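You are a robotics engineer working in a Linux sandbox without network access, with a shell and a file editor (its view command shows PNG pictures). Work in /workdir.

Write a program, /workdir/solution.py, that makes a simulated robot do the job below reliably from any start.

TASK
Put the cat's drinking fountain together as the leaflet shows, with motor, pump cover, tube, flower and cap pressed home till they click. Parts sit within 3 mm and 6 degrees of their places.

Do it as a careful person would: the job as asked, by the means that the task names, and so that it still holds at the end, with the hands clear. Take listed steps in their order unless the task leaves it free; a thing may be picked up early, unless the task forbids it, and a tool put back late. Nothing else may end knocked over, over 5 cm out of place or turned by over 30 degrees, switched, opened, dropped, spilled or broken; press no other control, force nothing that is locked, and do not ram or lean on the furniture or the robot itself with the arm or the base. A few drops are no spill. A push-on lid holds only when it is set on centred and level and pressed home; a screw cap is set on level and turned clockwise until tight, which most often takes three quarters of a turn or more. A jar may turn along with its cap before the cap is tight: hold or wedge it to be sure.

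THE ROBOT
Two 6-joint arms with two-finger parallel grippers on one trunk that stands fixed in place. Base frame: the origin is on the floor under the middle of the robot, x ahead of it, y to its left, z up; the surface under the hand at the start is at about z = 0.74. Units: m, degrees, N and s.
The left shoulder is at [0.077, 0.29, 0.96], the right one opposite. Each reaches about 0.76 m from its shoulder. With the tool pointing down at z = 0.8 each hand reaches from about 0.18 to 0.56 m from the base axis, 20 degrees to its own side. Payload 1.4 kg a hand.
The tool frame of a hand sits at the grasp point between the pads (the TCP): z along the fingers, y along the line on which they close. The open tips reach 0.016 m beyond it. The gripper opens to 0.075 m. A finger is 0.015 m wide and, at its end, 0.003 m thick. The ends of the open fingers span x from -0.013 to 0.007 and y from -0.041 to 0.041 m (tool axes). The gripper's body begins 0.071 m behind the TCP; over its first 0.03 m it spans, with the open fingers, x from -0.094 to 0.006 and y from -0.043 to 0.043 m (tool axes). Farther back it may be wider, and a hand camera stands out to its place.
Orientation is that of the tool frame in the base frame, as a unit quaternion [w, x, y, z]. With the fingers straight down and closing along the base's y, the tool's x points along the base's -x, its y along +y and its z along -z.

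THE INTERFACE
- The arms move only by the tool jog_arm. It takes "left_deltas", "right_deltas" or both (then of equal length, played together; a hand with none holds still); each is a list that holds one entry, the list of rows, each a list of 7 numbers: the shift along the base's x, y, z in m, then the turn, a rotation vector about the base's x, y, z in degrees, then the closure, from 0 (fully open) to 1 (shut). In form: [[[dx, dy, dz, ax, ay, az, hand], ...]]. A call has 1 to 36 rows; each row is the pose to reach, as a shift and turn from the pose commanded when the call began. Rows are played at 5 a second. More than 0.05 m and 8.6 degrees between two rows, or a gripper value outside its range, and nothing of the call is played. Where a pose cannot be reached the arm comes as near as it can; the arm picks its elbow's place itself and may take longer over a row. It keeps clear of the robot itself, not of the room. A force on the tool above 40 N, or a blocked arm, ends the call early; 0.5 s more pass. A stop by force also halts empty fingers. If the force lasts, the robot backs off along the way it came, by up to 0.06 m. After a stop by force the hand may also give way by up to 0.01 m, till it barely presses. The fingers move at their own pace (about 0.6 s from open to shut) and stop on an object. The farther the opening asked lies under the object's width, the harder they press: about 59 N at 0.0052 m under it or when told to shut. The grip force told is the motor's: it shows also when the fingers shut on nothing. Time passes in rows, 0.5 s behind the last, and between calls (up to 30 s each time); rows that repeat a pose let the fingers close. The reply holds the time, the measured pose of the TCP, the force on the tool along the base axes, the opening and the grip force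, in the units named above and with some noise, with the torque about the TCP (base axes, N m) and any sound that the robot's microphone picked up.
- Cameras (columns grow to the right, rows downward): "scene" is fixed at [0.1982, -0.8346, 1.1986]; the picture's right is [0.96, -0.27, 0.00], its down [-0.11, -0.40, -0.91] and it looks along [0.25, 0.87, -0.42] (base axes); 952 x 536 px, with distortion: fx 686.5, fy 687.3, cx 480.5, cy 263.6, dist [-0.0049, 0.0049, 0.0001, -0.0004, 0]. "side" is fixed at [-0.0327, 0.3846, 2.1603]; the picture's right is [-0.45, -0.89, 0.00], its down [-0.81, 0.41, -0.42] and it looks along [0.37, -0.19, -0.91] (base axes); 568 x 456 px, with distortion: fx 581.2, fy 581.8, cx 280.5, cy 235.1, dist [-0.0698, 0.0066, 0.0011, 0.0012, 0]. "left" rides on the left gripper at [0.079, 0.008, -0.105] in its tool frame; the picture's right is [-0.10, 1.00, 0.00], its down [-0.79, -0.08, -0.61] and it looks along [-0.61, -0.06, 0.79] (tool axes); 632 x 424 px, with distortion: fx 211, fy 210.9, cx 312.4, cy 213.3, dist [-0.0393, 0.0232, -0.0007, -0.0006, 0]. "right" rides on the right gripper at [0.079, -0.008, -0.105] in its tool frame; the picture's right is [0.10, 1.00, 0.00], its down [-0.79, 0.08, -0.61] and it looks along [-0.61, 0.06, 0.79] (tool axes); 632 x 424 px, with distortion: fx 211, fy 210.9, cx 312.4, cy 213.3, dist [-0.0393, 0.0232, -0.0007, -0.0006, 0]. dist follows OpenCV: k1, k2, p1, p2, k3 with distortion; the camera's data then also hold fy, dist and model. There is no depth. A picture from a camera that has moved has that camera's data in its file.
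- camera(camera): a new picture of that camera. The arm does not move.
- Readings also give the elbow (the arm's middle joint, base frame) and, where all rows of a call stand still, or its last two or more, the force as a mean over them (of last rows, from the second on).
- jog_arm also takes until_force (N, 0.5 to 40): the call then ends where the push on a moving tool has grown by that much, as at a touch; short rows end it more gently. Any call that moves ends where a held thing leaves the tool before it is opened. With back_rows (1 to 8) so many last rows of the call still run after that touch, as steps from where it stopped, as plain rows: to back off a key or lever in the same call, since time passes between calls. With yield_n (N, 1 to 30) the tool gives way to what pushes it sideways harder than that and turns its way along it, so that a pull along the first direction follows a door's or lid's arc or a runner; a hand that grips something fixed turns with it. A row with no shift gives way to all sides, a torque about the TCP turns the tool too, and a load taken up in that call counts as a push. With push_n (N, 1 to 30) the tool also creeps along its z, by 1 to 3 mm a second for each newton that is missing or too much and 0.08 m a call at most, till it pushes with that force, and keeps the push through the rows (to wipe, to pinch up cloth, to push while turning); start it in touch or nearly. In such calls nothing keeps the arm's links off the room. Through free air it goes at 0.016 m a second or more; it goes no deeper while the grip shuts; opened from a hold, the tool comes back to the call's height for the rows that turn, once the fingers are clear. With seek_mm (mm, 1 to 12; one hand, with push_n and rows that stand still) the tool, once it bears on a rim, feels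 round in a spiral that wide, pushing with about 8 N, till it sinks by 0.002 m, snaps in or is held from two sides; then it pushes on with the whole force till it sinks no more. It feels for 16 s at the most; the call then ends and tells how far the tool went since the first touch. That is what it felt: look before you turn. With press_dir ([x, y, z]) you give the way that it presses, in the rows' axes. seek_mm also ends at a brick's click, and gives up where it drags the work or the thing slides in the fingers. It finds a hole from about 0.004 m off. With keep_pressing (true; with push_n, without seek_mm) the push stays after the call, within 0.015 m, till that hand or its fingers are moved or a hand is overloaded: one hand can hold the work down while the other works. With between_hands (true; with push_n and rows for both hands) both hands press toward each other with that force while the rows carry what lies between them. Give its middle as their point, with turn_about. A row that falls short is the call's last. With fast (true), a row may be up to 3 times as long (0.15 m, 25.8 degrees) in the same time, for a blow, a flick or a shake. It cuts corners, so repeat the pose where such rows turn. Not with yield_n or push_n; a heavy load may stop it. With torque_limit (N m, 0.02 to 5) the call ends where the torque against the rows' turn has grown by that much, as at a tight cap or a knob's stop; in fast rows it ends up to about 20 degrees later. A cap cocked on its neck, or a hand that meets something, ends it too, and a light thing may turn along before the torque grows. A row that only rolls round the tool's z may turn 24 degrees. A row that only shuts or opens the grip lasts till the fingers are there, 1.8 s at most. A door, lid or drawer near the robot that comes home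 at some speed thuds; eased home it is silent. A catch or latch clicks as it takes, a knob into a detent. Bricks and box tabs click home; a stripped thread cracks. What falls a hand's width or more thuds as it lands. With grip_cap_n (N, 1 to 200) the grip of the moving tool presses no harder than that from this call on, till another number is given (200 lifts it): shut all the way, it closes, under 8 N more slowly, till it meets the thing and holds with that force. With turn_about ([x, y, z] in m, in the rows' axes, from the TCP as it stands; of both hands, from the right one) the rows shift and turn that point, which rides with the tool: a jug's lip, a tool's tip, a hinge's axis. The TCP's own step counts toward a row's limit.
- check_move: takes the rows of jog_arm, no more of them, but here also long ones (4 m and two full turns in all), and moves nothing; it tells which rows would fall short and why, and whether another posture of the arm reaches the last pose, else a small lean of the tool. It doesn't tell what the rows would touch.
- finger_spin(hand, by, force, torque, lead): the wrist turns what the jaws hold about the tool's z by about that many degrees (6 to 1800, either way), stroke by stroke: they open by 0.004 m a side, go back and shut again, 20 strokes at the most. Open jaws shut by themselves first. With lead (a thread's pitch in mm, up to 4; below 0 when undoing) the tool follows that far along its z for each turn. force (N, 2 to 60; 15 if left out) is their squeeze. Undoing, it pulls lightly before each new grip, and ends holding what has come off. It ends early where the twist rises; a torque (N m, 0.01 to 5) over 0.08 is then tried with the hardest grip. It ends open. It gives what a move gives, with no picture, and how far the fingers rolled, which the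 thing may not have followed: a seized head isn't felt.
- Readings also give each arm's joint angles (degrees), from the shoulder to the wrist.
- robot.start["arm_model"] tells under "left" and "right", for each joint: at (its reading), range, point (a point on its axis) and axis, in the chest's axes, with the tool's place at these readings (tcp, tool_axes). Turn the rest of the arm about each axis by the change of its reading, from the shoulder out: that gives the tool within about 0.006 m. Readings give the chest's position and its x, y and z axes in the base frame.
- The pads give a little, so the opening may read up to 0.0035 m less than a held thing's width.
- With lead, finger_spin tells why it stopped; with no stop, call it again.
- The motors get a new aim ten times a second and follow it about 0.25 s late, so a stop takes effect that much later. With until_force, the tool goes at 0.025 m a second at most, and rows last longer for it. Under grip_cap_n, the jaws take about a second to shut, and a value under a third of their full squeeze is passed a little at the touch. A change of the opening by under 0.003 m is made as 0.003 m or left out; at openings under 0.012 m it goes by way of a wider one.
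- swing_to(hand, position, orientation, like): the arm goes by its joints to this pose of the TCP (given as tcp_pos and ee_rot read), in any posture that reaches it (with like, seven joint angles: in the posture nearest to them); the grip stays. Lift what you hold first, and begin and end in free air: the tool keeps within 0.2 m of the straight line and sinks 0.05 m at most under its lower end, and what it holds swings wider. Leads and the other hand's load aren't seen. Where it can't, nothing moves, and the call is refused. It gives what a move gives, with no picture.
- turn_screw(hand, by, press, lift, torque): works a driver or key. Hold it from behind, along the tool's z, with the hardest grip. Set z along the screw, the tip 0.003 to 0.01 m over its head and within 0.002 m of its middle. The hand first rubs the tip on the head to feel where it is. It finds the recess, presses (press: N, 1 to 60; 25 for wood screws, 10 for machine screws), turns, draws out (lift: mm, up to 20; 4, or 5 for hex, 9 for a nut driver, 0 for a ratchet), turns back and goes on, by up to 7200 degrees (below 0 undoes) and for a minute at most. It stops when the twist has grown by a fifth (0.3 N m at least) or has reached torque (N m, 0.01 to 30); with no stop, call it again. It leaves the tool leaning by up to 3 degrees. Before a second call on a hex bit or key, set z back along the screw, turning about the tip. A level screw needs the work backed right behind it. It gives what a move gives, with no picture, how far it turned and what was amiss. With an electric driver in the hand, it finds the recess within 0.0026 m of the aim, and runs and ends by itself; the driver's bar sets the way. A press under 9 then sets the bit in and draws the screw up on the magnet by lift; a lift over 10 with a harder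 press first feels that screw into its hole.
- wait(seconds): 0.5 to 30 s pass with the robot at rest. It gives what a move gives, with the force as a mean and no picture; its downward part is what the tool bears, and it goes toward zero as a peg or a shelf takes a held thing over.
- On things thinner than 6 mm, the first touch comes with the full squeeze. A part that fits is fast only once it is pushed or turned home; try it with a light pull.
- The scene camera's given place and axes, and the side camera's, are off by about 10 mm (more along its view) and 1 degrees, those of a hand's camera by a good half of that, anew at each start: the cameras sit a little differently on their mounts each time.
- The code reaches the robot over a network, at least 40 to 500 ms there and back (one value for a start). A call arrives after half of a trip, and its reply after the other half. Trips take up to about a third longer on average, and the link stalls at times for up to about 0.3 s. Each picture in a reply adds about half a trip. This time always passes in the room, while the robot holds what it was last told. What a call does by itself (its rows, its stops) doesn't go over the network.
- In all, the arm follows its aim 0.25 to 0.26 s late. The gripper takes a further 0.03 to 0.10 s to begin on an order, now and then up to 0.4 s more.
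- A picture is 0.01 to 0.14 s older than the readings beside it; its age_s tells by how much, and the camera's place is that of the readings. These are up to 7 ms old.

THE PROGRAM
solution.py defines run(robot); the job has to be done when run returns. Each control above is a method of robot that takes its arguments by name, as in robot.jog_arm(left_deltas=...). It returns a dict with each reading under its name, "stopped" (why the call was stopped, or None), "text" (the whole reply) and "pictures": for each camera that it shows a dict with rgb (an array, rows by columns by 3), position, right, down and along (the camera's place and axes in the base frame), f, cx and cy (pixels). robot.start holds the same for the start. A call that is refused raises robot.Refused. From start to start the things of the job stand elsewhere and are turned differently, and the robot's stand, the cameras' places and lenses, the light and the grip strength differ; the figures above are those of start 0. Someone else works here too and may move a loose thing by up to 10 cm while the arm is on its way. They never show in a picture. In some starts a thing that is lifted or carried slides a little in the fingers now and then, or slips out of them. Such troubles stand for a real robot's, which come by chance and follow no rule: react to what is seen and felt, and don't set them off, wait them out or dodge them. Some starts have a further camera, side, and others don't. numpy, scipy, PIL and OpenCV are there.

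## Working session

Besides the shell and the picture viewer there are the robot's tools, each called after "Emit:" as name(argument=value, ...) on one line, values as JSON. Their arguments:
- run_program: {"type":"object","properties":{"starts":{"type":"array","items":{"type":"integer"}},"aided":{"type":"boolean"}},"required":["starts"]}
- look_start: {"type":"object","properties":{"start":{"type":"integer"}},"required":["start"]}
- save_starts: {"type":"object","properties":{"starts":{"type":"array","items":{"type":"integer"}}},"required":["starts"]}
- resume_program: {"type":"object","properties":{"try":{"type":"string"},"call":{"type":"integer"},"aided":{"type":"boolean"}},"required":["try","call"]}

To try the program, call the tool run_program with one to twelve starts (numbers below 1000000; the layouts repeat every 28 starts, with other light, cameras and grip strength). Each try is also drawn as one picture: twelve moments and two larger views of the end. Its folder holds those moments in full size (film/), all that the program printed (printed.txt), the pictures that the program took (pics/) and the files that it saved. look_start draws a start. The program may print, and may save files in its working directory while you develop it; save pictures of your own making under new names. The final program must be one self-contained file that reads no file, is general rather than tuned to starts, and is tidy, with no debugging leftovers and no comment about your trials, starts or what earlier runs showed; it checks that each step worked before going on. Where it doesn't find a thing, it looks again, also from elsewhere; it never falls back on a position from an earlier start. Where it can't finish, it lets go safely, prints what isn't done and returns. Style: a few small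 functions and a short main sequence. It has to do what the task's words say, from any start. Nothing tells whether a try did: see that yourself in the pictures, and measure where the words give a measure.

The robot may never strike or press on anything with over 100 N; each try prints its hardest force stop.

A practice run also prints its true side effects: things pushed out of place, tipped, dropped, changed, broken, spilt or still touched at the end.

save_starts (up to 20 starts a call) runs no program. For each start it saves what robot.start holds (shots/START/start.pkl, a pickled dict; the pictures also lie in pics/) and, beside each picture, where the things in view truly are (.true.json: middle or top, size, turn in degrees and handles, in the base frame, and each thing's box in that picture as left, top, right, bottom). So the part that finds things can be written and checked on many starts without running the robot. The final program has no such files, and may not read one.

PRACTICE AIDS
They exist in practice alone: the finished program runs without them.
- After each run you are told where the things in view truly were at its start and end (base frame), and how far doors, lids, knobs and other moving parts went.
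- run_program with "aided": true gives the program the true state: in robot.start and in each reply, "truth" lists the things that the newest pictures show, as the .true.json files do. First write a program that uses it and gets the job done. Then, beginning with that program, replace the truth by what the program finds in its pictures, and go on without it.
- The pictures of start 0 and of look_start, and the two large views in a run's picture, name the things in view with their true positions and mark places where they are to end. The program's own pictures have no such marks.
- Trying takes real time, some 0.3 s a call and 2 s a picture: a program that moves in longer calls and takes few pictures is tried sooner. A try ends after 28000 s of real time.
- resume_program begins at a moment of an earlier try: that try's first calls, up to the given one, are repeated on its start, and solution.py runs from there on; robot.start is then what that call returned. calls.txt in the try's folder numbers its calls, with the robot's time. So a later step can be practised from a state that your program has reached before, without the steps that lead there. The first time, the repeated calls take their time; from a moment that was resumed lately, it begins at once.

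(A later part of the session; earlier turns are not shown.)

Emit:
run_program(starts=[300,302,305,307,309,312,314,317,319,322,324,327], aided=false)

```text
start 300: the program ran to its end; ended at 1440 s after 892 calls; force stops 0; side effects: none; picture: runs/049_start300/film.png
truly, at the start (base frame, m): fountain basin middle [0.587, 0.066, 0.775], turned -89.0 degrees; pump rotor middle [0.444, 0.065, 0.754], turned -159.0 degrees; pump sleeve middle [0.499, 0.256, 0.756], turned -78.0 degrees; level float middle [0.418, 0.21, 0.749], turned 157.0 degrees; mineral cartridge middle [0.407, -0.006, 0.761], turned 160.0 degrees; filter holder middle [0.648, 0.501, 0.753], turned 153.0 degrees; carbon filter middle [0.445, 0.134, 0.748], turned -113.0 degrees; carbon filter middle [0.536, -0.105, 0.748], turned -122.0 degrees; carbon filter middle [0.463, -0.059, 0.748], turned -83.0 degrees; carbon filter middle [0.413, 0.294, 0.748], turned 0.0 degrees; drinking dish middle [0.668, -0.259, 0.757], turned -19.0 degrees; pump motor middle [0.424, 0.381, 0.755], turned 115.0 degrees; pump cover middle [0.471, 0.46, 0.757], turned 121.0 degrees; riser tube middle [0.481, 0.592, 0.752], turned 111.0 degrees; flower spout middle [0.439, -0.209, 0.753], turned 137.0 degrees; bubbler cap middle [0.521, -0.218, 0.748], turned 10.0 degrees
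truly, at the end (base frame, m): fountain basin middle [0.471, 0.037, 0.775], turned -84.0 degrees; pump rotor middle [0.47, 0.037, 0.775], turned -159.0 degrees; pump sleeve middle [0.471, 0.036, 0.771], turned -146.0 degrees; level float middle [0.466, 0.087, 0.757], turned 81.0 degrees; mineral cartridge middle [0.477, -0.012, 0.769], turned -149.0 degrees; filter holder middle [0.471, 0.036, 0.813], turned 96.0 degrees; carbon filter middle [0.506, 0.077, 0.811], turned 74.0 degrees; carbon filter middle [0.438, -0.006, 0.811], turned -86.0 degrees; carbon filter middle [0.43, 0.07, 0.811], turned -63.0 degrees; carbon filter middle [0.512, 0.002, 0.811], turned -24.0 degrees; drinking dish middle [0.471, 0.036, 0.83], turned 7.0 degrees; pump motor middle [0.471, 0.037, 0.763], turned 78.0 degrees; pump cover middle [0.471, 0.037, 0.789], turned 53.0 degrees; riser tube middle [0.471, 0.037, 0.832], turned -106.0 degrees; flower spout middle [0.471, 0.037, 0.871], turned 135.0 degrees; bubbler cap middle [0.471, 0.037, 0.884], turned 47.0 degrees
Trying again: the right hand met something
The fountain is put together.

start 302: the program ran to its end; ended at 1517 s after 886 calls; force stops 0; side effects: none; picture: runs/049_start302/film.png
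truly, at the start (base frame, m): fountain basin middle [0.527, 0.023, 0.775], turned -94.0 degrees; pump rotor middle [0.628, 0.146, 0.754], turned -92.0 degrees; pump sleeve middle [0.495, 0.201, 0.756], turned -62.0 degrees; level float middle [0.376, 0.003, 0.749], turned 84.0 degrees; mineral cartridge middle [0.589, -0.1, 0.761], turned -177.0 degrees; filter holder middle [0.479, 0.493, 0.753], turned 88.0 degrees; carbon filter middle [0.38, -0.106, 0.748], turned -84.0 degrees; carbon filter middle [0.517, -0.397, 0.748], turned -43.0 degrees; carbon filter middle [0.703, -0.235, 0.748], turned -140.0 degrees; carbon filter middle [0.591, 0.214, 0.748], turned -80.0 degrees; drinking dish middle [0.545, -0.24, 0.757], turned -90.0 degrees; pump motor middle [0.449, -0.111, 0.755], turned -34.0 degrees; pump cover middle [0.427, 0.33, 0.757], turned 40.0 degrees; riser tube middle [0.404, 0.176, 0.752], turned 76.0 degrees; flower spout middle [0.411, -0.219, 0.753], turned -30.0 degrees; bubbler cap middle [0.428, -0.303, 0.748], turned 171.0 degrees
truly, at the end (base frame, m): fountain basin middle [0.449, 0.031, 0.775], turned -90.0 degrees; pump rotor middle [0.45, 0.031, 0.775], turned -105.0 degrees; level float middle [0.449, 0.081, 0.757], turned 24.0 degrees; mineral cartridge middle [0.45, -0.018, 0.769], turned -103.0 degrees; filter holder middle [0.449, 0.031, 0.813], turned 0.0 degrees; carbon filter middle [0.411, -0.007, 0.811], turned 21.0 degrees; carbon filter middle [0.488, -0.007, 0.811], turned 16.0 degrees; carbon filter middle [0.487, 0.069, 0.811], turned 130.0 degrees; carbon filter middle [0.411, 0.068, 0.811], turned -110.0 degrees; drinking dish middle [0.45, 0.03, 0.831], turned -90.0 degrees; pump motor middle [0.449, 0.031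, 0.763], turned -18.0 degrees; pump cover middle [0.449, 0.031, 0.789], turned -5.0 degrees; riser tube middle [0.449, 0.031, 0.832], turned 58.0 degrees; flower spout middle [0.449, 0.031, 0.871], turned 8.0 degrees; bubbler cap middle [0.449, 0.031, 0.884], turned -130.0 degrees
The fountain is put together.

start 305: the program ran to its end; ended at 1551 s after 959 calls; force stops 0; side effects: none; picture: runs/049_start305/film.png
truly, at the start (base frame, m): fountain basin middle [0.558, -0.045, 0.775], turned -86.0 degrees; pump rotor middle [0.396, 0.385, 0.754], turned -48.0 degrees; pump sleeve middle [0.503, 0.092, 0.756], turned -91.0 degrees; level float middle [0.422, -0.179, 0.749], turned 135.0 degrees; mineral cartridge middle [0.398, -0.124, 0.761], turned 150.0 degrees; filter holder middle [0.59, 0.316, 0.753], turned 115.0 degrees; carbon filter middle [0.338, 0.014, 0.748], turned -116.0 degrees; carbon filter middle [0.56, -0.229, 0.748], turned -128.0 degrees; carbon filter middle [0.539, 0.164, 0.748], turned 1.0 degrees; carbon filter middle [0.585, 0.099, 0.748], turned 93.0 degrees; drinking dish middle [0.579, -0.449, 0.757], turned 86.0 degrees; pump motor middle [0.415, 0.071, 0.755], turned 58.0 degrees; pump cover middle [0.373, 0.234, 0.757], turned 96.0 degrees; riser tube middle [0.402, 0.152, 0.752], turned -6.0 degrees; flower spout middle [0.434, -0.338, 0.753], turned 79.0 degrees; bubbler cap middle [0.466, -0.249, 0.748], turned -18.0 degrees
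truly, at the end (base frame, m): fountain basin middle [0.464, -0.049, 0.775], turned -89.0 degrees; pump rotor middle [0.464, -0.049, 0.775], turned 16.0 degrees; pump sleeve middle [0.465, -0.05, 0.771], turned -74.0 degrees; level float middle [0.463, 0.0, 0.757], turned 106.0 degrees; mineral cartridge middle [0.466, -0.1, 0.769], turned -150.0 degrees; filter holder middle [0.465, -0.05, 0.813], turned 91.0 degrees; carbon filter middle [0.429, -0.088, 0.811], turned 156.0 degrees; carbon filter middle [0.427, -0.014, 0.811], turned 173.0 degrees; carbon filter middle [0.503, -0.012, 0.811], turned -28.0 degrees; carbon filter middle [0.505, -0.087, 0.811], turned 78.0 degrees; drinking dish middle [0.465, -0.05, 0.83], turned -179.0 degrees; pump motor middle [0.464, -0.049, 0.763], turned 104.0 degrees; pump cover middle [0.464, -0.049, 0.789], turned 62.0 degrees; riser tube middle [0.464, -0.049, 0.832], turned 111.0 degrees; flower spout middle [0.464, -0.049, 0.871], turned 99.0 degrees; bubbler cap middle [0.464, -0.049, 0.884], turned 28.0 degrees
Trying again: the left arm was stopped
The fountain is put together.

start 307: the program ran to its end; ended at 1515 s after 845 calls; force stops 0; side effects: none; picture: runs/049_start307/film.png
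truly, at the start (base frame, m): fountain basin middle [0.5, 0.199, 0.775], turned 89.0 degrees; pump rotor middle [0.446, 0.426, 0.754], turned 98.0 degrees; pump sleeve middle [0.438, 0.341, 0.756], turned 74.0 degrees; level float middle [0.447, -0.265, 0.749], turned -93.0 degrees; mineral cartridge middle [0.48, -0.058, 0.761], turned 158.0 degrees; filter holder middle [0.566, 0.482, 0.753], turned 173.0 degrees; carbon filter middle [0.366, -0.269, 0.748], turned 108.0 degrees; carbon filter middle [0.412, -0.1, 0.748], turned -75.0 degrees; carbon filter middle [0.53, 0.071, 0.748], turned -104.0 degrees; carbon filter middle [0.36, 0.253, 0.748], turned -128.0 degrees; drinking dish middle [0.562, -0.182, 0.757], turned -86.0 degrees; pump motor middle [0.374, 0.182, 0.755], turned 161.0 degrees; pump cover middle [0.449, 0.064, 0.757], turned 140.0 degrees; riser tube middle [0.421, 0.519, 0.752], turned 123.0 degrees; flower spout middle [0.404, -0.184, 0.753], turned -50.0 degrees; bubbler cap middle [0.383, 0.061, 0.748], turned 57.0 degrees
truly, at the end (base frame, m): fountain basin middle [0.5, 0.199, 0.775], turned 89.0 degrees; pump rotor middle [0.5, 0.199, 0.775], turned 58.0 degrees; pump sleeve middle [0.499, 0.198, 0.771], turned -46.0 degrees; level float middle [0.499, 0.149, 0.757], turned 86.0 degrees; mineral cartridge middle [0.502, 0.249, 0.769], turned 112.0 degrees; filter holder middle [0.501, 0.199, 0.813], turned 179.0 degrees; carbon filter middle [0.462, 0.161, 0.811], turned -118.0 degrees; carbon filter middle [0.538, 0.161, 0.811], turned 14.0 degrees; carbon filter middle [0.463, 0.238, 0.811], turned -31.0 degrees; carbon filter middle [0.54, 0.236, 0.811], turned -159.0 degrees; drinking dish middle [0.501, 0.198, 0.83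], turned 0.0 degrees; pump motor middle [0.5, 0.199, 0.763], turned 146.0 degrees; pump cover middle [0.5, 0.199, 0.789], turned -176.0 degrees; riser tube middle [0.5, 0.199, 0.832], turned 73.0 degrees; flower spout middle [0.5, 0.199, 0.871], turned -7.0 degrees; bubbler cap middle [0.5, 0.199, 0.884], turned 71.0 degrees
The fountain is put together.

start 309: the program ran to its end; ended at 1765 s after 884 calls; force stops 0; side effects: none; picture: runs/049_start309/film.png
truly, at the start (base frame, m): fountain basin middle [0.591, -0.098, 0.775], turned -86.0 degrees; pump rotor middle [0.466, 0.194, 0.754], turned 13.0 degrees; pump sleeve middle [0.546, 0.046, 0.756], turned -98.0 degrees; level float middle [0.458, -0.404, 0.749], turned 106.0 degrees; mineral cartridge middle [0.451, -0.139, 0.761], turned 44.0 degrees; filter holder middle [0.595, 0.19, 0.753], turned -90.0 degrees; carbon filter middle [0.528, -0.262, 0.748], turned -79.0 degrees; carbon filter middle [0.462, -0.299, 0.748], turned 75.0 degrees; carbon filter middle [0.662, -0.256, 0.748], turned -154.0 degrees; carbon filter middle [0.636, 0.054, 0.748], turned 6.0 degrees; drinking dish middle [0.605, -0.39, 0.757], turned -93.0 degrees; pump motor middle [0.447, 0.076, 0.755], turned -152.0 degrees; pump cover middle [0.453, -0.048, 0.757], turned -61.0 degrees; riser tube middle [0.463, 0.301, 0.752], turned -4.0 degrees; flower spout middle [0.463, -0.492, 0.753], turned 137.0 degrees; bubbler cap middle [0.461, -0.224, 0.748], turned -98.0 degrees
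truly, at the end (base frame, m): fountain basin middle [0.47, -0.084, 0.775], turned -89.0 degrees; pump rotor middle [0.469, -0.084, 0.775], turned -13.0 degrees; pump sleeve middle [0.469, -0.084, 0.771], turned -111.0 degrees; level float middle [0.468, -0.034, 0.757], turned -163.0 degrees; mineral cartridge middle [0.472, -0.134, 0.769], turned 102.0 degrees; filter holder middle [0.47, -0.085, 0.813], turned -89.0 degrees; carbon filter middle [0.434, -0.124, 0.811], turned -92.0 degrees; carbon filter middle [0.431, -0.048, 0.811], turned 31.0 degrees; carbon filter middle [0.51, -0.123, 0.811], turned -109.0 degrees; carbon filter middle [0.508, -0.048, 0.811], turned -22.0 degrees; drinking dish middle [0.47, -0.085, 0.83], turned -88.0 degrees; pump motor middle [0.47, -0.084, 0.763], turned -166.0 degrees; pump cover middle [0.47, -0.084, 0.789], turned 0.0 degrees; riser tube middle [0.47, -0.084, 0.832], turned 112.0 degrees; flower spout middle [0.47, -0.084, 0.871], turned -171.0 degrees; bubbler cap middle [0.47, -0.084, 0.884], turned -81.0 degrees
The fountain is put together.

start 312: the program ran to its end; ended at 1354 s after 833 calls; force stops 0; side effects: none; picture: runs/049_start312/film.png
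truly, at the start (base frame, m): fountain basin middle [0.589, -0.003, 0.775], turned 105.0 degrees; pump rotor middle [0.654, 0.157, 0.754], turned 105.0 degrees; pump sleeve middle [0.461, 0.365, 0.756], turned -21.0 degrees; level float middle [0.486, 0.212, 0.749], turned -45.0 degrees; mineral cartridge middle [0.536, -0.153, 0.761], turned 76.0 degrees; filter holder middle [0.677, 0.347, 0.753], turned -30.0 degrees; carbon filter middle [0.546, -0.36, 0.748], turned -90.0 degrees; carbon filter middle [0.54, -0.24, 0.748], turned -11.0 degrees; carbon filter middle [0.594, 0.155, 0.748], turned 102.0 degrees; carbon filter middle [0.465, -0.151, 0.748], turned 71.0 degrees; drinking dish middle [0.688, -0.346, 0.757], turned 89.0 degrees; pump motor middle [0.504, 0.15, 0.755], turned -97.0 degrees; pump cover middle [0.5, 0.278, 0.757], turned -3.0 degrees; riser tube middle [0.425, 0.292, 0.752], turned 174.0 degrees; flower spout middle [0.456, -0.235, 0.753], turned -118.0 degrees; bubbler cap middle [0.474, -0.367, 0.748], turned -135.0 degrees
truly, at the end (base frame, m): fountain basin middle [0.484, -0.016, 0.775], turned 101.0 degrees; pump rotor middle [0.484, -0.016, 0.775], turned 86.0 degrees; pump sleeve middle [0.484, -0.017, 0.771], turned -84.0 degrees; level float middle [0.493, -0.065, 0.757], turned -2.0 degrees; mineral cartridge middle [0.475, 0.032, 0.769], turned 59.0 degrees; filter holder middle [0.484, -0.017, 0.813], turned -79.0 degrees; carbon filter middle [0.515, 0.028, 0.811], turned -35.0 degrees; carbon filter middle [0.455, -0.061, 0.811], turned 45.0 degrees; carbon filter middle [0.44, 0.013, 0.811], turned 83.0 degrees; carbon filter middle [0.528, -0.047, 0.811], turned -98.0 degrees; drinking dish middle [0.485,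 -0.017, 0.83], turned 101.0 degrees; pump motor middle [0.484, -0.016, 0.763], turned -116.0 degrees; pump cover middle [0.484, -0.016, 0.789], turned -23.0 degrees; riser tube middle [0.484, -0.016, 0.832], turned -124.0 degrees; flower spout middle [0.484, -0.016, 0.871], turned -101.0 degrees; bubbler cap middle [0.484, -0.016, 0.884], turned -64.0 degrees
Trying again: something has been moved
The fountain is put together.

start 314: the program ran to its end; ended at 1472 s after 720 calls; force stops 0; side effects: none; picture: runs/049_start314/film.png
truly, at the start (base frame, m): fountain basin middle [0.512, -0.069, 0.775], turned -94.0 degrees; pump rotor middle [0.449, 0.189, 0.754], turned 19.0 degrees; pump sleeve middle [0.363, -0.041, 0.756], turned -48.0 degrees; level float middle [0.382, 0.052, 0.749], turned 54.0 degrees; mineral cartridge middle [0.403, -0.235, 0.761], turned 96.0 degrees; filter holder middle [0.574, 0.274, 0.753], turned 95.0 degrees; carbon filter middle [0.474, -0.216, 0.748], turned 24.0 degrees; carbon filter middle [0.51, -0.299, 0.748], turned -134.0 degrees; carbon filter middle [0.593, -0.242, 0.748], turned 161.0 degrees; carbon filter middle [0.623, 0.072, 0.748], turned -25.0 degrees; drinking dish middle [0.689, -0.407, 0.757], turned -8.0 degrees; pump motor middle [0.387, 0.187, 0.755], turned -155.0 degrees; pump cover middle [0.467, 0.087, 0.757], turned 163.0 degrees; riser tube middle [0.522, 0.12, 0.752], turned 91.0 degrees; flower spout middle [0.426, -0.353, 0.753], turned -63.0 degrees; bubbler cap middle [0.34, -0.253, 0.748], turned -3.0 degrees
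truly, at the end (base frame, m): fountain basin middle [0.39, -0.078, 0.775], turned -94.0 degrees; pump rotor middle [0.39, -0.079, 0.775], turned -18.0 degrees; pump sleeve middle [0.389, -0.078, 0.771], turned -52.0 degrees; level float middle [0.393, -0.029, 0.757], turned -24.0 degrees; mineral cartridge middle [0.387, -0.129, 0.769], turned 165.0 degrees; filter holder middle [0.39, -0.079, 0.813], turned 86.0 degrees; carbon filter middle [0.431, -0.044, 0.811], turned 5.0 degrees; carbon filter middle [0.355, -0.039, 0.811], turned 177.0 degrees; carbon filter middle [0.349, -0.114, 0.811], turned -156.0 degrees; carbon filter middle [0.426, -0.12, 0.811], turned -45.0 degrees; drinking dish middle [0.39, -0.079, 0.83], turned -4.0 degrees; pump motor middle [0.39, -0.078, 0.763], turned 171.0 degrees; pump cover middle [0.39, -0.078, 0.789], turned 144.0 degrees; riser tube middle [0.39, -0.078, 0.832], turned -141.0 degrees; flower spout middle [0.39, -0.078, 0.871], turned -11.0 degrees; bubbler cap middle [0.39, -0.078, 0.884], turned 39.0 degrees
The fountain is put together.

start 317: the program ran to its end; ended at 1489 s after 908 calls; force stops 0; side effects: none; picture: runs/049_start317/film.png
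truly, at the start (base frame, m): fountain basin middle [0.553, 0.016, 0.775], turned -94.0 degrees; pump rotor middle [0.401, 0.221, 0.754], turned -15.0 degrees; pump sleeve middle [0.404, 0.345, 0.756], turned 90.0 degrees; level float middle [0.558, -0.299, 0.749], turned -119.0 degrees; mineral cartridge middle [0.484, -0.273, 0.761], turned -107.0 degrees; filter holder middle [0.545, 0.29, 0.753], turned -90.0 degrees; carbon filter middle [0.604, -0.211, 0.748], turned -173.0 degrees; carbon filter middle [0.546, -0.133, 0.748], turned -43.0 degrees; carbon filter middle [0.406, 0.01, 0.748], turned -145.0 degrees; carbon filter middle [0.571, 0.16, 0.748], turned -108.0 degrees; drinking dish middle [0.702, -0.363, 0.757], turned 177.0 degrees; pump motor middle [0.389, 0.125, 0.755], turned 88.0 degrees; pump cover middle [0.399, 0.453, 0.757], turned 19.0 degrees; riser tube middle [0.557, 0.425, 0.752], turned -1.0 degrees; flower spout middle [0.453, -0.373, 0.753], turned -178.0 degrees; bubbler cap middle [0.462, -0.132, 0.748], turned 115.0 degrees
truly, at the end (base frame, m): fountain basin middle [0.489, 0.003, 0.775], turned -90.0 degrees; pump rotor middle [0.489, 0.003, 0.775], turned -30.0 degrees; pump sleeve middle [0.489, 0.003, 0.771], turned 15.0 degrees; level float middle [0.489, 0.053, 0.757], turned -134.0 degrees; mineral cartridge middle [0.49, -0.046, 0.769], turned -14.0 degrees; filter holder middle [0.489, 0.002, 0.813], turned -89.0 degrees; carbon filter middle [0.452, -0.037, 0.811], turned -128.0 degrees; carbon filter middle [0.451, 0.039, 0.811], turned -12.0 degrees; carbon filter middle [0.527, -0.036, 0.811], turned -174.0 degrees; carbon filter middle [0.527, 0.041, 0.811], turned -137.0 degrees; drinking dish middle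 [0.489, 0.003, 0.83], turned -179.0 degrees; pump motor middle [0.489, 0.003, 0.763], turned 89.0 degrees; pump cover middle [0.489, 0.003, 0.789], turned -58.0 degrees; riser tube middle [0.489, 0.003, 0.832], turned 164.0 degrees; flower spout middle [0.489, 0.003, 0.871], turned -142.0 degrees; bubbler cap middle [0.489, 0.003, 0.884], turned 130.0 degrees
The fountain is put together.

start 319: the program ran to its end; ended at 1712 s after 1081 calls; force stops 0; side effects: none; picture: runs/049_start319/film.png
truly, at the start (base frame, m): fountain basin middle [0.572, -0.105, 0.775], turned -91.0 degrees; pump rotor middle [0.45, 0.274, 0.754], turned 96.0 degrees; pump sleeve middle [0.524, 0.022, 0.756], turned -179.0 degrees; level float middle [0.564, -0.327, 0.749], turned -173.0 degrees; mineral cartridge middle [0.457, 0.026, 0.761], turned 164.0 degrees; filter holder middle [0.657, 0.275, 0.753], turned -14.0 degrees; carbon filter middle [0.675, -0.276, 0.748], turned 104.0 degrees; carbon filter middle [0.497, -0.263, 0.748], turned -113.0 degrees; carbon filter middle [0.427, -0.248, 0.748], turned 168.0 degrees; carbon filter middle [0.426, -0.149, 0.748], turned 109.0 degrees; drinking dish middle [0.739, -0.44, 0.757], turned 9.0 degrees; pump motor middle [0.492, 0.144, 0.755], turned 44.0 degrees; pump cover middle [0.63, 0.073, 0.757], turned 43.0 degrees; riser tube middle [0.556, 0.118, 0.752], turned 80.0 degrees; flower spout middle [0.497, -0.575, 0.753], turned -97.0 degrees; bubbler cap middle [0.507, -0.458, 0.748], turned -98.0 degrees
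truly, at the end (base frame, m): fountain basin middle [0.459, -0.111, 0.775], turned -94.0 degrees; pump rotor middle [0.459, -0.111, 0.775], turned 55.0 degrees; pump sleeve middle [0.459, -0.111, 0.771], turned 161.0 degrees; level float middle [0.463, -0.06, 0.757], turned -108.0 degrees; mineral cartridge middle [0.456, -0.16, 0.769], turned -143.0 degrees; filter holder middle [0.458, -0.112, 0.813], turned -95.0 degrees; carbon filter middle [0.418, -0.146, 0.811], turned 144.0 degrees; carbon filter middle [0.493, -0.151, 0.811], turned 17.0 degrees; carbon filter middle [0.424, -0.071, 0.811], turned 163.0 degrees; carbon filter middle [0.5, -0.076, 0.811], turned 150.0 degrees; drinking dish middle [0.459, -0.112, 0.83], turned -5.0 degrees; pump motor middle [0.459, -0.111, 0.763], turned -33.0 degrees; pump cover middle [0.459, -0.111, 0.789], turned 8.0 degrees; riser tube middle [0.459, -0.111, 0.832], turned 41.0 degrees; flower spout middle [0.459, -0.111, 0.871], turned -43.0 degrees; bubbler cap middle [0.459, -0.111, 0.884], turned -72.0 degrees
Trying again: the left arm was stopped
Trying again: the motor is not where it was
Trying again: the filter does not go into its seat
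The fountain is put together.

start 322: the program ran to its end; ended at 1845 s after 1036 calls; force stops 0; side effects: none; picture: runs/049_start322/film.png
truly, at the start (base frame, m): fountain basin middle [0.538, 0.097, 0.775], turned -93.0 degrees; pump rotor middle [0.432, 0.342, 0.754], turned 39.0 degrees; pump sleeve middle [0.438, 0.254, 0.756], turned -137.0 degrees; level float middle [0.394, 0.168, 0.749], turned -122.0 degrees; mineral cartridge middle [0.454, -0.343, 0.761], turned -61.0 degrees; filter holder middle [0.587, 0.479, 0.753], turned -85.0 degrees; carbon filter middle [0.386, -0.088, 0.748], turned -4.0 degrees; carbon filter middle [0.546, -0.051, 0.748], turned 94.0 degrees; carbon filter middle [0.61, -0.037, 0.748], turned -2.0 degrees; carbon filter middle [0.603, 0.243, 0.748], turned -86.0 degrees; drinking dish middle [0.546, -0.182, 0.757], turned -87.0 degrees; pump motor middle [0.383, 0.012, 0.755], turned -80.0 degrees; pump cover middle [0.369, 0.345, 0.757], turned -177.0 degrees; riser tube middle [0.441, 0.488, 0.752], turned 23.0 degrees; flower spout middle [0.407, -0.192, 0.753], turned 25.0 degrees; bubbler cap middle [0.478, -0.051, 0.748], turned 86.0 degrees
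truly, at the end (base frame, m): fountain basin middle [0.432, 0.101, 0.775], turned -89.0 degrees; level float middle [0.431, 0.15, 0.757], turned 164.0 degrees; mineral cartridge middle [0.433, 0.051, 0.769], turned 32.0 degrees; filter holder middle [0.431, 0.102, 0.813], turned -179.0 degrees; carbon filter middle [0.394, 0.064, 0.811], turned 12.0 degrees; carbon filter middle [0.47, 0.064, 0.811], turned 110.0 degrees; carbon filter middle [0.469, 0.14, 0.811], turned 103.0 degrees; carbon filter middle [0.394, 0.139, 0.811], turned -130.0 degrees; drinking dish middle [0.432, 0.102, 0.83], turned -89.0 degrees; pump motor middle [0.432, 0.101, 0.763], turned -79.0 degrees; riser tube middle [0.432, 0.101, 0.832], turned 73.0 degrees; flower spout middle [0.432, 0.101, 0.871], turned 54.0 degrees; bubbler cap middle [0.432, 0.101, 0.884], turned 57.0 degrees
The fountain is put together.

start 324: the program ran to its end; ended at 1586 s after 964 calls; force stops 0; side effects: none; picture: runs/049_start324/film.png
truly, at the start (base frame, m): fountain basin middle [0.59, 0.026, 0.775], turned -125.0 degrees; pump rotor middle [0.486, 0.529, 0.754], turned 142.0 degrees; pump sleeve middle [0.456, 0.285, 0.756], turned 170.0 degrees; level float middle [0.645, 0.2, 0.749], turned -141.0 degrees; mineral cartridge middle [0.475, -0.174, 0.761], turned 175.0 degrees; filter holder middle [0.606, 0.383, 0.753], turned 96.0 degrees; carbon filter middle [0.436, -0.088, 0.748], turned -175.0 degrees; carbon filter middle [0.542, -0.202, 0.748], turned 99.0 degrees; carbon filter middle [0.628, -0.149, 0.748], turned -35.0 degrees; carbon filter middle [0.573, 0.247, 0.748], turned 85.0 degrees; drinking dish middle [0.717, -0.303, 0.757], turned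 64.0 degrees; pump motor middle [0.455, 0.392, 0.755], turned -28.0 degrees; pump cover middle [0.434, 0.009, 0.757], turned -126.0 degrees; riser tube middle [0.41, 0.123, 0.752], turned -107.0 degrees; flower spout middle [0.485, 0.201, 0.753], turned 162.0 degrees; bubbler cap middle [0.464, -0.263, 0.748], turned 48.0 degrees
truly, at the end (base frame, m): fountain basin middle [0.49, 0.047, 0.775], turned -126.0 degrees; pump rotor middle [0.489, 0.047, 0.775], turned 100.0 degrees; pump sleeve middle [0.491, 0.047, 0.771], turned 105.0 degrees; level float middle [0.52, 0.088, 0.757], turned -98.0 degrees; mineral cartridge middle [0.461, 0.007, 0.769], turned -147.0 degrees; filter holder middle [0.49, 0.048, 0.813], turned 54.0 degrees; carbon filter middle [0.542, 0.055, 0.811], turned 134.0 degrees; carbon filter middle [0.436, 0.04, 0.811], turned 92.0 degrees; carbon filter middle [0.499, -0.004, 0.81], turned 34.0 degrees; carbon filter middle [0.481, 0.1, 0.811], turned 4.0 degrees; drinking dish middle [0.49, 0.049, 0.83], turned 144.0 degrees; pump motor middle [0.49, 0.047, 0.763], turned -80.0 degrees; pump cover middle [0.49, 0.047, 0.789], turned -178.0 degrees; riser tube middle [0.49, 0.047, 0.832], turned 84.0 degrees; flower spout middle [0.49, 0.047, 0.871], turned -178.0 degrees; bubbler cap middle [0.49, 0.047, 0.884], turned 89.0 degrees
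Trying again: something has been moved
The fountain is put together.

start 327: the program ran to its end; ended at 1219 s after 799 calls; force stops 0; side effects: none; picture: runs/049_start327/film.png
truly, at the start (base frame, m): fountain basin middle [0.445, 0.089, 0.775], turned -4.0 degrees; pump rotor middle [0.371, 0.234, 0.754], turned -170.0 degrees; pump sleeve middle [0.438, 0.402, 0.756], turned -19.0 degrees; level float middle [0.424, -0.116, 0.749], turned 100.0 degrees; mineral cartridge middle [0.414, -0.032, 0.761], turned -8.0 degrees; filter holder middle [0.582, 0.445, 0.753], turned -80.0 degrees; carbon filter middle [0.287, 0.078, 0.748], turned 94.0 degrees; carbon filter middle [0.554, -0.127, 0.748], turned -6.0 degrees; carbon filter middle [0.534, -0.041, 0.748], turned 85.0 degrees; carbon filter middle [0.31, -0.049, 0.748], turned 37.0 degrees; drinking dish middle [0.618, -0.317, 0.757], turned 148.0 degrees; pump motor middle [0.434, 0.244, 0.755], turned -6.0 degrees; pump cover middle [0.529, 0.218, 0.757], turned 18.0 degrees; riser tube middle [0.382, 0.503, 0.752], turned -115.0 degrees; flower spout middle [0.417, -0.323, 0.753], turned 77.0 degrees; bubbler cap middle [0.361, -0.201, 0.748], turned 173.0 degrees
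truly, at the end (base frame, m): fountain basin middle [0.445, 0.089, 0.775], turned -4.0 degrees; pump rotor middle [0.446, 0.089, 0.775], turned 160.0 degrees; pump sleeve middle [0.445, 0.088, 0.771], turned -84.0 degrees; level float middle [0.396, 0.093, 0.757], turned 141.0 degrees; mineral cartridge middle [0.496, 0.084, 0.769], turned 46.0 degrees; filter holder middle [0.447, 0.089, 0.813], turned -94.0 degrees; carbon filter middle [0.482, 0.049, 0.811], turned 106.0 degrees; carbon filter middle [0.407, 0.054, 0.81], turned 19.0 degrees; carbon filter middle [0.412, 0.13, 0.811], turned 35.0 degrees; carbon filter middle [0.488, 0.125, 0.811], turned 139.0 degrees; drinking dish middle [0.446, 0.089, 0.83], turned 176.0 degrees; pump motor middle [0.445, 0.089, 0.763], turned -25.0 degrees; pump cover middle [0.445, 0.089, 0.789], turned -91.0 degrees; riser tube middle [0.445, 0.089, 0.832], turned 41.0 degrees; flower spout middle [0.445, 0.089, 0.871], turned 123.0 degrees; bubbler cap middle [0.445, 0.089, 0.884], turned -145.0 degrees
The fountain is put together.
```

```bash
cd /workdir; ls runs | grep 049; ls runs/049_start305 | head -20; cat runs/049_start305/printed.txt | tail -30; echo ------; cat runs/049_start319/printed.txt | tail -30; cmp solution.py dev/fountain.py && echo same
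```

```text
049_start300
049_start302
049_start305
049_start307
049_start309
049_start312
049_start314
049_start317
049_start319
049_start322
049_start324
049_start327
calls.txt
film
film.png
pics
printed.txt
solution.py
Trying again: the left arm was stopped
The fountain is put together.
------
Trying again: the left arm was stopped
Trying again: the motor is not where it was
Trying again: the filter does not go into its seat
The fountain is put together.
same
```

```bash
cd /workdir; wc -l runs/049_start305/calls.txt runs/049_start319/calls.txt; head -5 runs/049_start305/calls.txt | cut -c1-300; grep -n -i -E "stop|left the|slip|thud|fell" runs/049_start305/calls.txt | cut -c1-300 | head -20; echo ----; grep -n -i -E "stop|left the|slip|thud|fell" runs/049_start319/calls.txt | cut -c1-300 | head -20; ls runs/049_start305/pics | wc -l; ls runs/049_start305/film
```

```text
  959 runs/049_start305/calls.txt
 1081 runs/049_start319/calls.txt
 2040 total
1 3.6 s jog_arm
2 9.3 s jog_arm
3 9.3 s camera
4 13.6 s jog_arm
5 13.7 s camera
----
590
00_0s.png
01_48s.png
02_124s.png
03_183s.png
04_261s.png
05_367s.png
06_516s.png
07_715s.png
08_982s.png
09_1149s.png
10_1348s.png
11_1551s.png
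```

View /workdir/runs/049_start305/film.png

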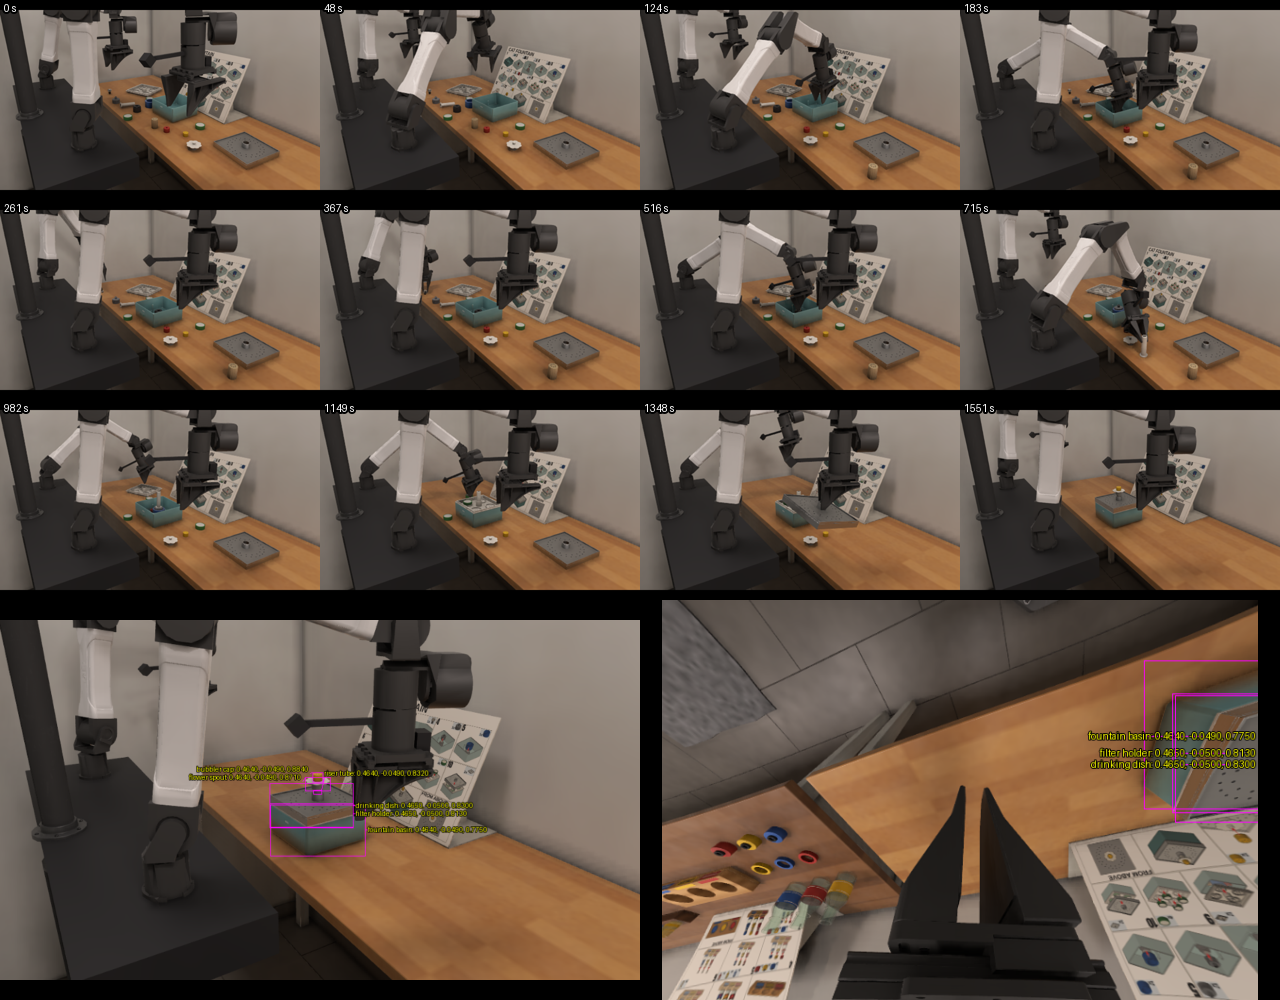

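View /workdir/runs/049_start319/film.png

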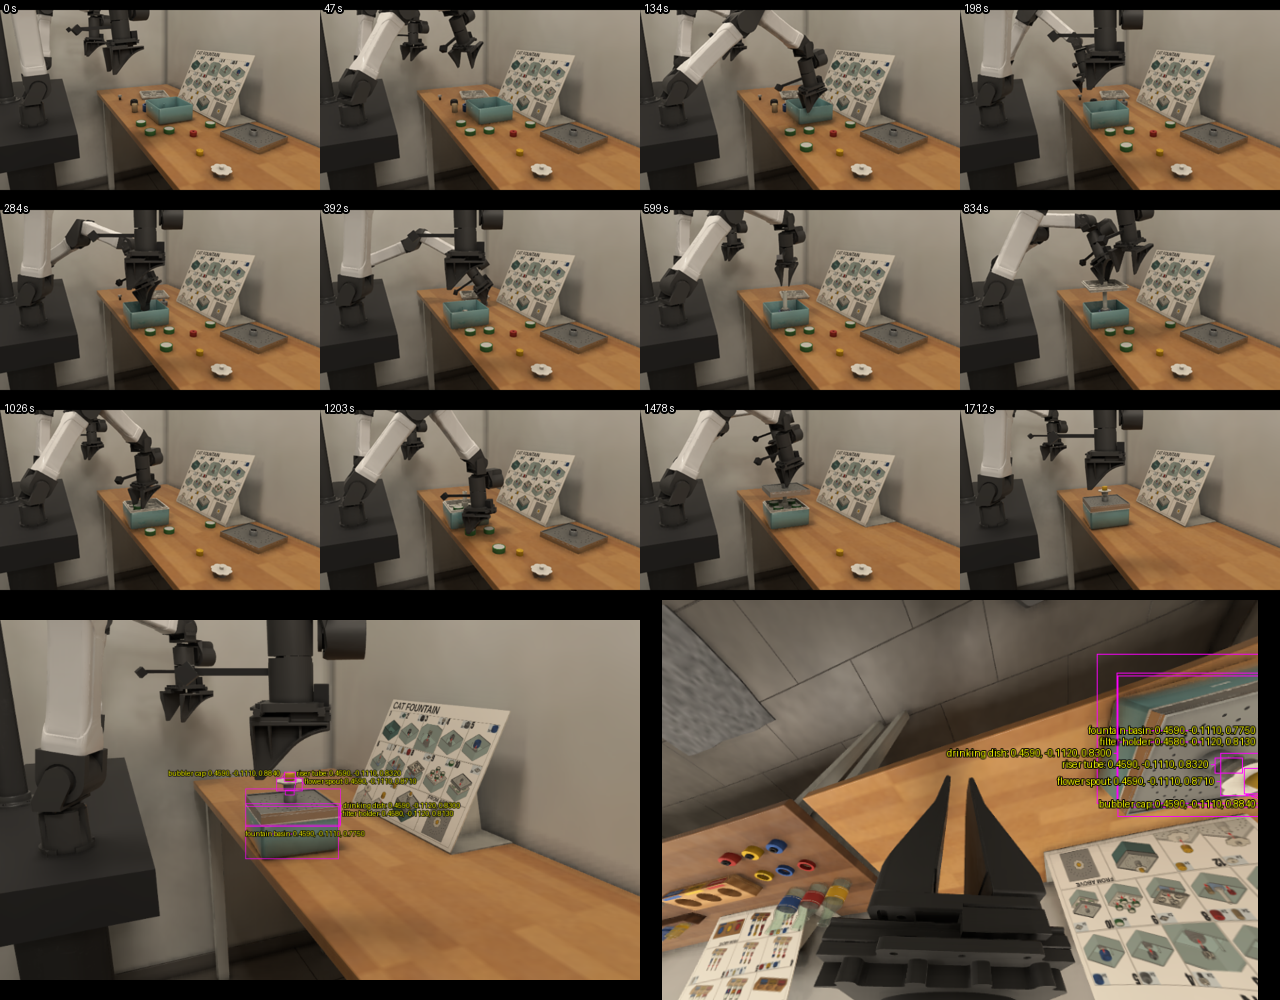

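```bash
cd /workdir; grep -n "arm was stopped" -B14 -A6 solution.py | head -80; ls runs/049_start319/pics | head -70 | tr '\n' ' '; echo; sed -n 1,200p runs/049_start319/calls.txt | awk '{printf "%s:%s:%s ", $1,$2,substr($4,1,3)}'
```

```text
905-        for pose in poses:
906-            start, step = rows[-1], step_between(rows[-1], self.tool_at(self.joints_for(pose)))
907-            count = int(max(norm(step[:3]) / pace, norm(step[3:]) / 7)) + 1
908-            rows += [stepped(start, step * k / count) for k in range(1, count + 1)]
909-        rows += rows[-1:] * rest
910-        for first in range(0, len(rows) - 1, 36):
911-            steps = [step_between(rows[first], row) / [1000, 1000, 1000, 1, 1, 1] for row in rows[first + 1:first + 37]]
912-            deltas = [[*step.tolist(), 1 - self.opening / WIDEST] for step in steps]
913-            try:
914-                self.reply = self.listen(self.robot.jog_arm(**{self.hand + '_deltas': [deltas]}, **options))
915-            except self.robot.Refused as refusal:
916-                raise Trouble(f'a move of the {self.hand} arm was refused') from refusal
917-            if self.reply['stopped'] or 'meet the other arm' in self.reply['text']:
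918-                self.lag, self.bracing = np.zeros(3), np.zeros(6)
919:                raise Trouble(f'the {self.hand} arm was stopped')
920-        self.lag = self.lag + (rows[-1] - self.reading)[:3, 3]
921-
922-    def nudge(self, step, pace=10.0):
923-        self.move([stepped(self.tool, np.r_[step, 0, 0, 0][:6])], pace)
924-
925-    def bear(self, down, push):
000_left.json 000_left.png 000_right.json 000_right.png 000_scene.json 000_scene.png 000_side.json 000_side.png 004_left.json 004_left.png 006_left.json 006_left.png 009_left.json 009_left.png 011_left.json 011_left.png 014_left.json 014_left.png 016_left.json 016_left.png 020_right.json 020_right.png 023_right.json 023_right.png 025_right.json 025_right.png 028_right.json 028_right.png 030_right.json 030_right.png 033_right.json 033_right.png 037_right.json 037_right.png 041_right.json 041_right.png 043_right.json 043_right.png 047_right.json 047_right.png 049_right.json 049_right.png 052_right.json 052_right.png 054_right.json 054_right.png 062_right.json 062_right.png 066_right.json 066_right.png 069_right.json 069_right.png 072_right.json 072_right.png 080_right.json 080_right.png 086_left.json 086_left.png 088_left.json 088_left.png 091_left.json 091_left.png 095_left.json 095_left.png 1001_right.json 1001_right.png 1002_left.json 1002_left.png 1005_right.json 1005_right.png 
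1:4.3:jog 2:7.3:jog 3:7.5:cam 4:11.8:jog 5:11.9:cam 6:16.1:jog 7:16.2:cam 8:19.9:jog 9:20.1:cam 10:23.8:jog 11:24.0:cam 12:27.9:jog 13:28.1:cam 14:31.8:jog 15:34.1:jog 16:34.2:cam 17:38.5:jog 18:38.7:cam 19:42.8:jog 20:43.0:cam 21:46.7:jog 22:46.9:cam 23:50.7:jog 24:50.8:cam 25:55.0:jog 26:55.1:cam 27:91.0:jog 28:93.1:jog 29:93.2:cam 30:95.0:jog 31:96.3:jog 32:96.4:cam 33:98.2:jog 34:98.3:cam 35:101.3:jog 36:103.0:jog 37:103.1:cam 38:108.0:jog 39:108.1:cam 40:110.1:jog 41:110.2:cam 42:111.8:jog 43:111.9:cam 44:113.5:jog 45:114.8:jog 46:116.0:jog 47:117.2:jog 48:119.3:jog 49:120.9:jog 50:121.0:cam 51:126.5:jog 52:129.4:jog 53:129.5:cam 54:131.1:jog 55:132.4:jog 56:132.5:cam 57:134.3:jog 58:134.4:cam 59:137.4:jog 60:141.7:jog 61:142.9:jog 62:144.2:jog 63:146.2:jog 64:148.2:jog 65:148.4:cam 66:154.5:jog 67:161.4:jog 68:163.4:jog 69:163.6:cam 70:165.4:jog 71:165.6:cam 72:167.4:jog 73:168.6:jog 74:168.7:cam 75:171.9:jog 76:173.6:jog 77:173.7:cam 78:175.1:jog 79:176.8:jog 80:178.8:jog 81:180.7:jog 82:184.5:jog 83:186.8:jog 84:186.9:cam 85:192.3:jog 86:192.4:cam 87:197.8:jog 88:197.9:cam 89:206.9:jog 90:208.6:jog 91:208.7:cam 92:214.1:jog 93:216.2:jog 94:216.3:cam 95:218.0:jog 96:218.1:cam 97:222.9:jog 98:225.0:jog 99:225.1:cam 100:229.9:jog 101:230.1:cam 102:234.6:jog 103:234.8:cam 104:241.6:jog 105:241.7:cam 106:247.6:jog 107:247.7:cam 108:257.1:jog 109:258.7:jog 110:258.8:cam 111:265.2:jog 112:267.2:jog 113:267.4:cam 114:269.1:jog 115:270.4:jog 116:270.5:cam 117:272.3:jog 118:272.4:cam 119:274.6:jog 120:276.3:jog 121:276.6:cam 122:284.1:jog 123:284.2:cam 124:286.0:jog 125:287.2:jog 126:287.4:cam 127:290.0:jog 128:291.2:jog 129:292.4:jog 130:293.7:jog 131:295.0:jog 132:295.1:cam 133:296.6:jog 134:297.8:jog 135:297.9:cam 136:299.6:jog 137:300.9:jog 138:302.1:jog 139:303.7:jog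 140:305.0:jog 141:306.6:jog 142:306.8:cam 143:308.6:jog 144:310.0:jog 145:311.6:jog 146:313.3:jog 147:314.5:jog 148:316.0:jog 149:318.4:jog 150:320.0:jog 151:321.6:jog 152:324.0:jog 153:325.9:jog 154:326.0:cam 155:334.1:jog 156:336.2:jog 157:336.3:cam 158:337.9:jog 159:338.1:cam 160:339.9:jog 161:340.0:cam 162:343.0:jog 163:344.7:jog 164:344.8:cam 165:352.5:jog 166:352.6:cam 167:354.5:jog 168:355.8:jog 169:357.0:jog 170:358.3:jog 171:359.5:jog 172:359.6:cam 173:361.6:jog 174:362.9:jog 175:363.0:cam 176:364.8:jog 177:366.5:jog 178:367.9:jog 179:369.2:jog 180:370.5:jog 181:371.7:jog 182:373.2:jog 183:373.3:cam 184:375.5:jog 185:377.2:jog 186:377.3:cam 187:384.1:jog 188:386.1:jog 189:386.3:cam 190:388.1:jog 191:388.2:cam 192:390.0:jog 193:390.1:cam 194:392.3:jog 195:394.0:jog 196:394.1:cam 197:400.1:jog 198:400.2:cam 199:401.6:jog 200:402.9:jog 
```

```bash
cd /workdir; cat > dev/sheet.py <<'EOF'
import sys,glob,os,cv2,numpy as np
run,hand,lo,hi=sys.argv[1],sys.argv[2],int(sys.argv[3]),int(sys.argv[4])
fs=sorted([(int(os.path.basename(f).split('_')[0]),f) for f in glob.glob(f'/workdir/runs/{run}/pics/*_{hand}.png')])
fs=[(n,f) for n,f in fs if lo<=n<=hi]
ims=[]
for n,f in fs:
    im=cv2.resize(cv2.imread(f),(400,268),interpolation=cv2.INTER_AREA); cv2.putText(im,str(n),(5,22),0,0.8,(0,255,255),2); ims.append(im)
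while len(ims)%4: ims.append(np.zeros_like(ims[0]))
cv2.imwrite(sys.argv[5],np.vstack([np.hstack(ims[i:i+4]) for i in range(0,len(ims),4)]))
print(len(fs))
EOF
python dev/sheet.py 049_start319 left 86 150 v/a.png; ls runs/049_start305/pics | grep png | sort -n | tr '\n' ' ' | sed 's/.png//g; s/_left/L/g; s/_right/R/g'
```

```text
21
000L 000R 000_scene 000_side 004L 006L 009L 011L 014L 016L 020R 023R 025R 028R 030R 033R 037R 039R 042R 045R 048R 050R 052R 058R 062R 064R 066R 069R 077R 083L 085L 087L 090L 093L 095L 097L 101L 109L 125L 129L 131L 134L 137L 145L 148L 150L 154L 159L 161L 163L 166L 169L 171L 173L 180L 184L 186L 190L 193L 196L 198L 201L 203L 205L 207L 216L 219L 221L 225L 228L 230L 233L 237L 239L 241L 243L 254L 257L 259L 263L 266L 268L 270L 273L 276L 278L 280L 286L 289L 299L 303L 306L 308L 310L 313L 315L 320L 322L 325L 331L 333L 342L 354L 357L 359L 362L 364L 367L 370L 372L 374L 377L 388L 391L 395L 397L 399L 402L 404L 406L 408L 414L 421R 423R 425R 428R 431R 433R 436R 444R 448R 450R 452R 455R 457R 459R 462R 464R 467R 470R 473R 483R 486R 489R 491R 495R 498R 513R 517R 519R 521R 524R 527R 529R 531R 541R 556R 560R 562R 564R 567R 569R 571R 573R 579R 585L 587L 590L 593L 595L 598L 603L 606L 615L 618L 622L 624L 626L 629L 633R 634R 636L 637R 639L 640R 643L 644R 646L 647R 650L 651R 658L 659R 667L 668R 670L 671R 688L 689R 692L 697R 700R 702R 705R 707R 709R 713R 719R 722R 727L 729L 732L 736L 738L 740L 742L 748L 754L 756L 763L 766L 772R 774R 776R 780R 782R 784R 790R 793R 795R 800R 802R 804R 806R 812R 815R 819L 821L 826L 829L 831L 833L 835L 842L 845L 850R 852R 855R 857R 860R 865L 866L 868R 869L 871R 872L 874R 875L 877R 878L 880R 881L 893R 894L 897R 902R 904R 906R 909R 912R 914R 916R 920R 926R 935R 938R 941R 943R 945R 959R 962R 964R 967R 970R 973R 975R 977R 980R 984R 992R 995R 998R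 1000R 1002R 1014R 
```

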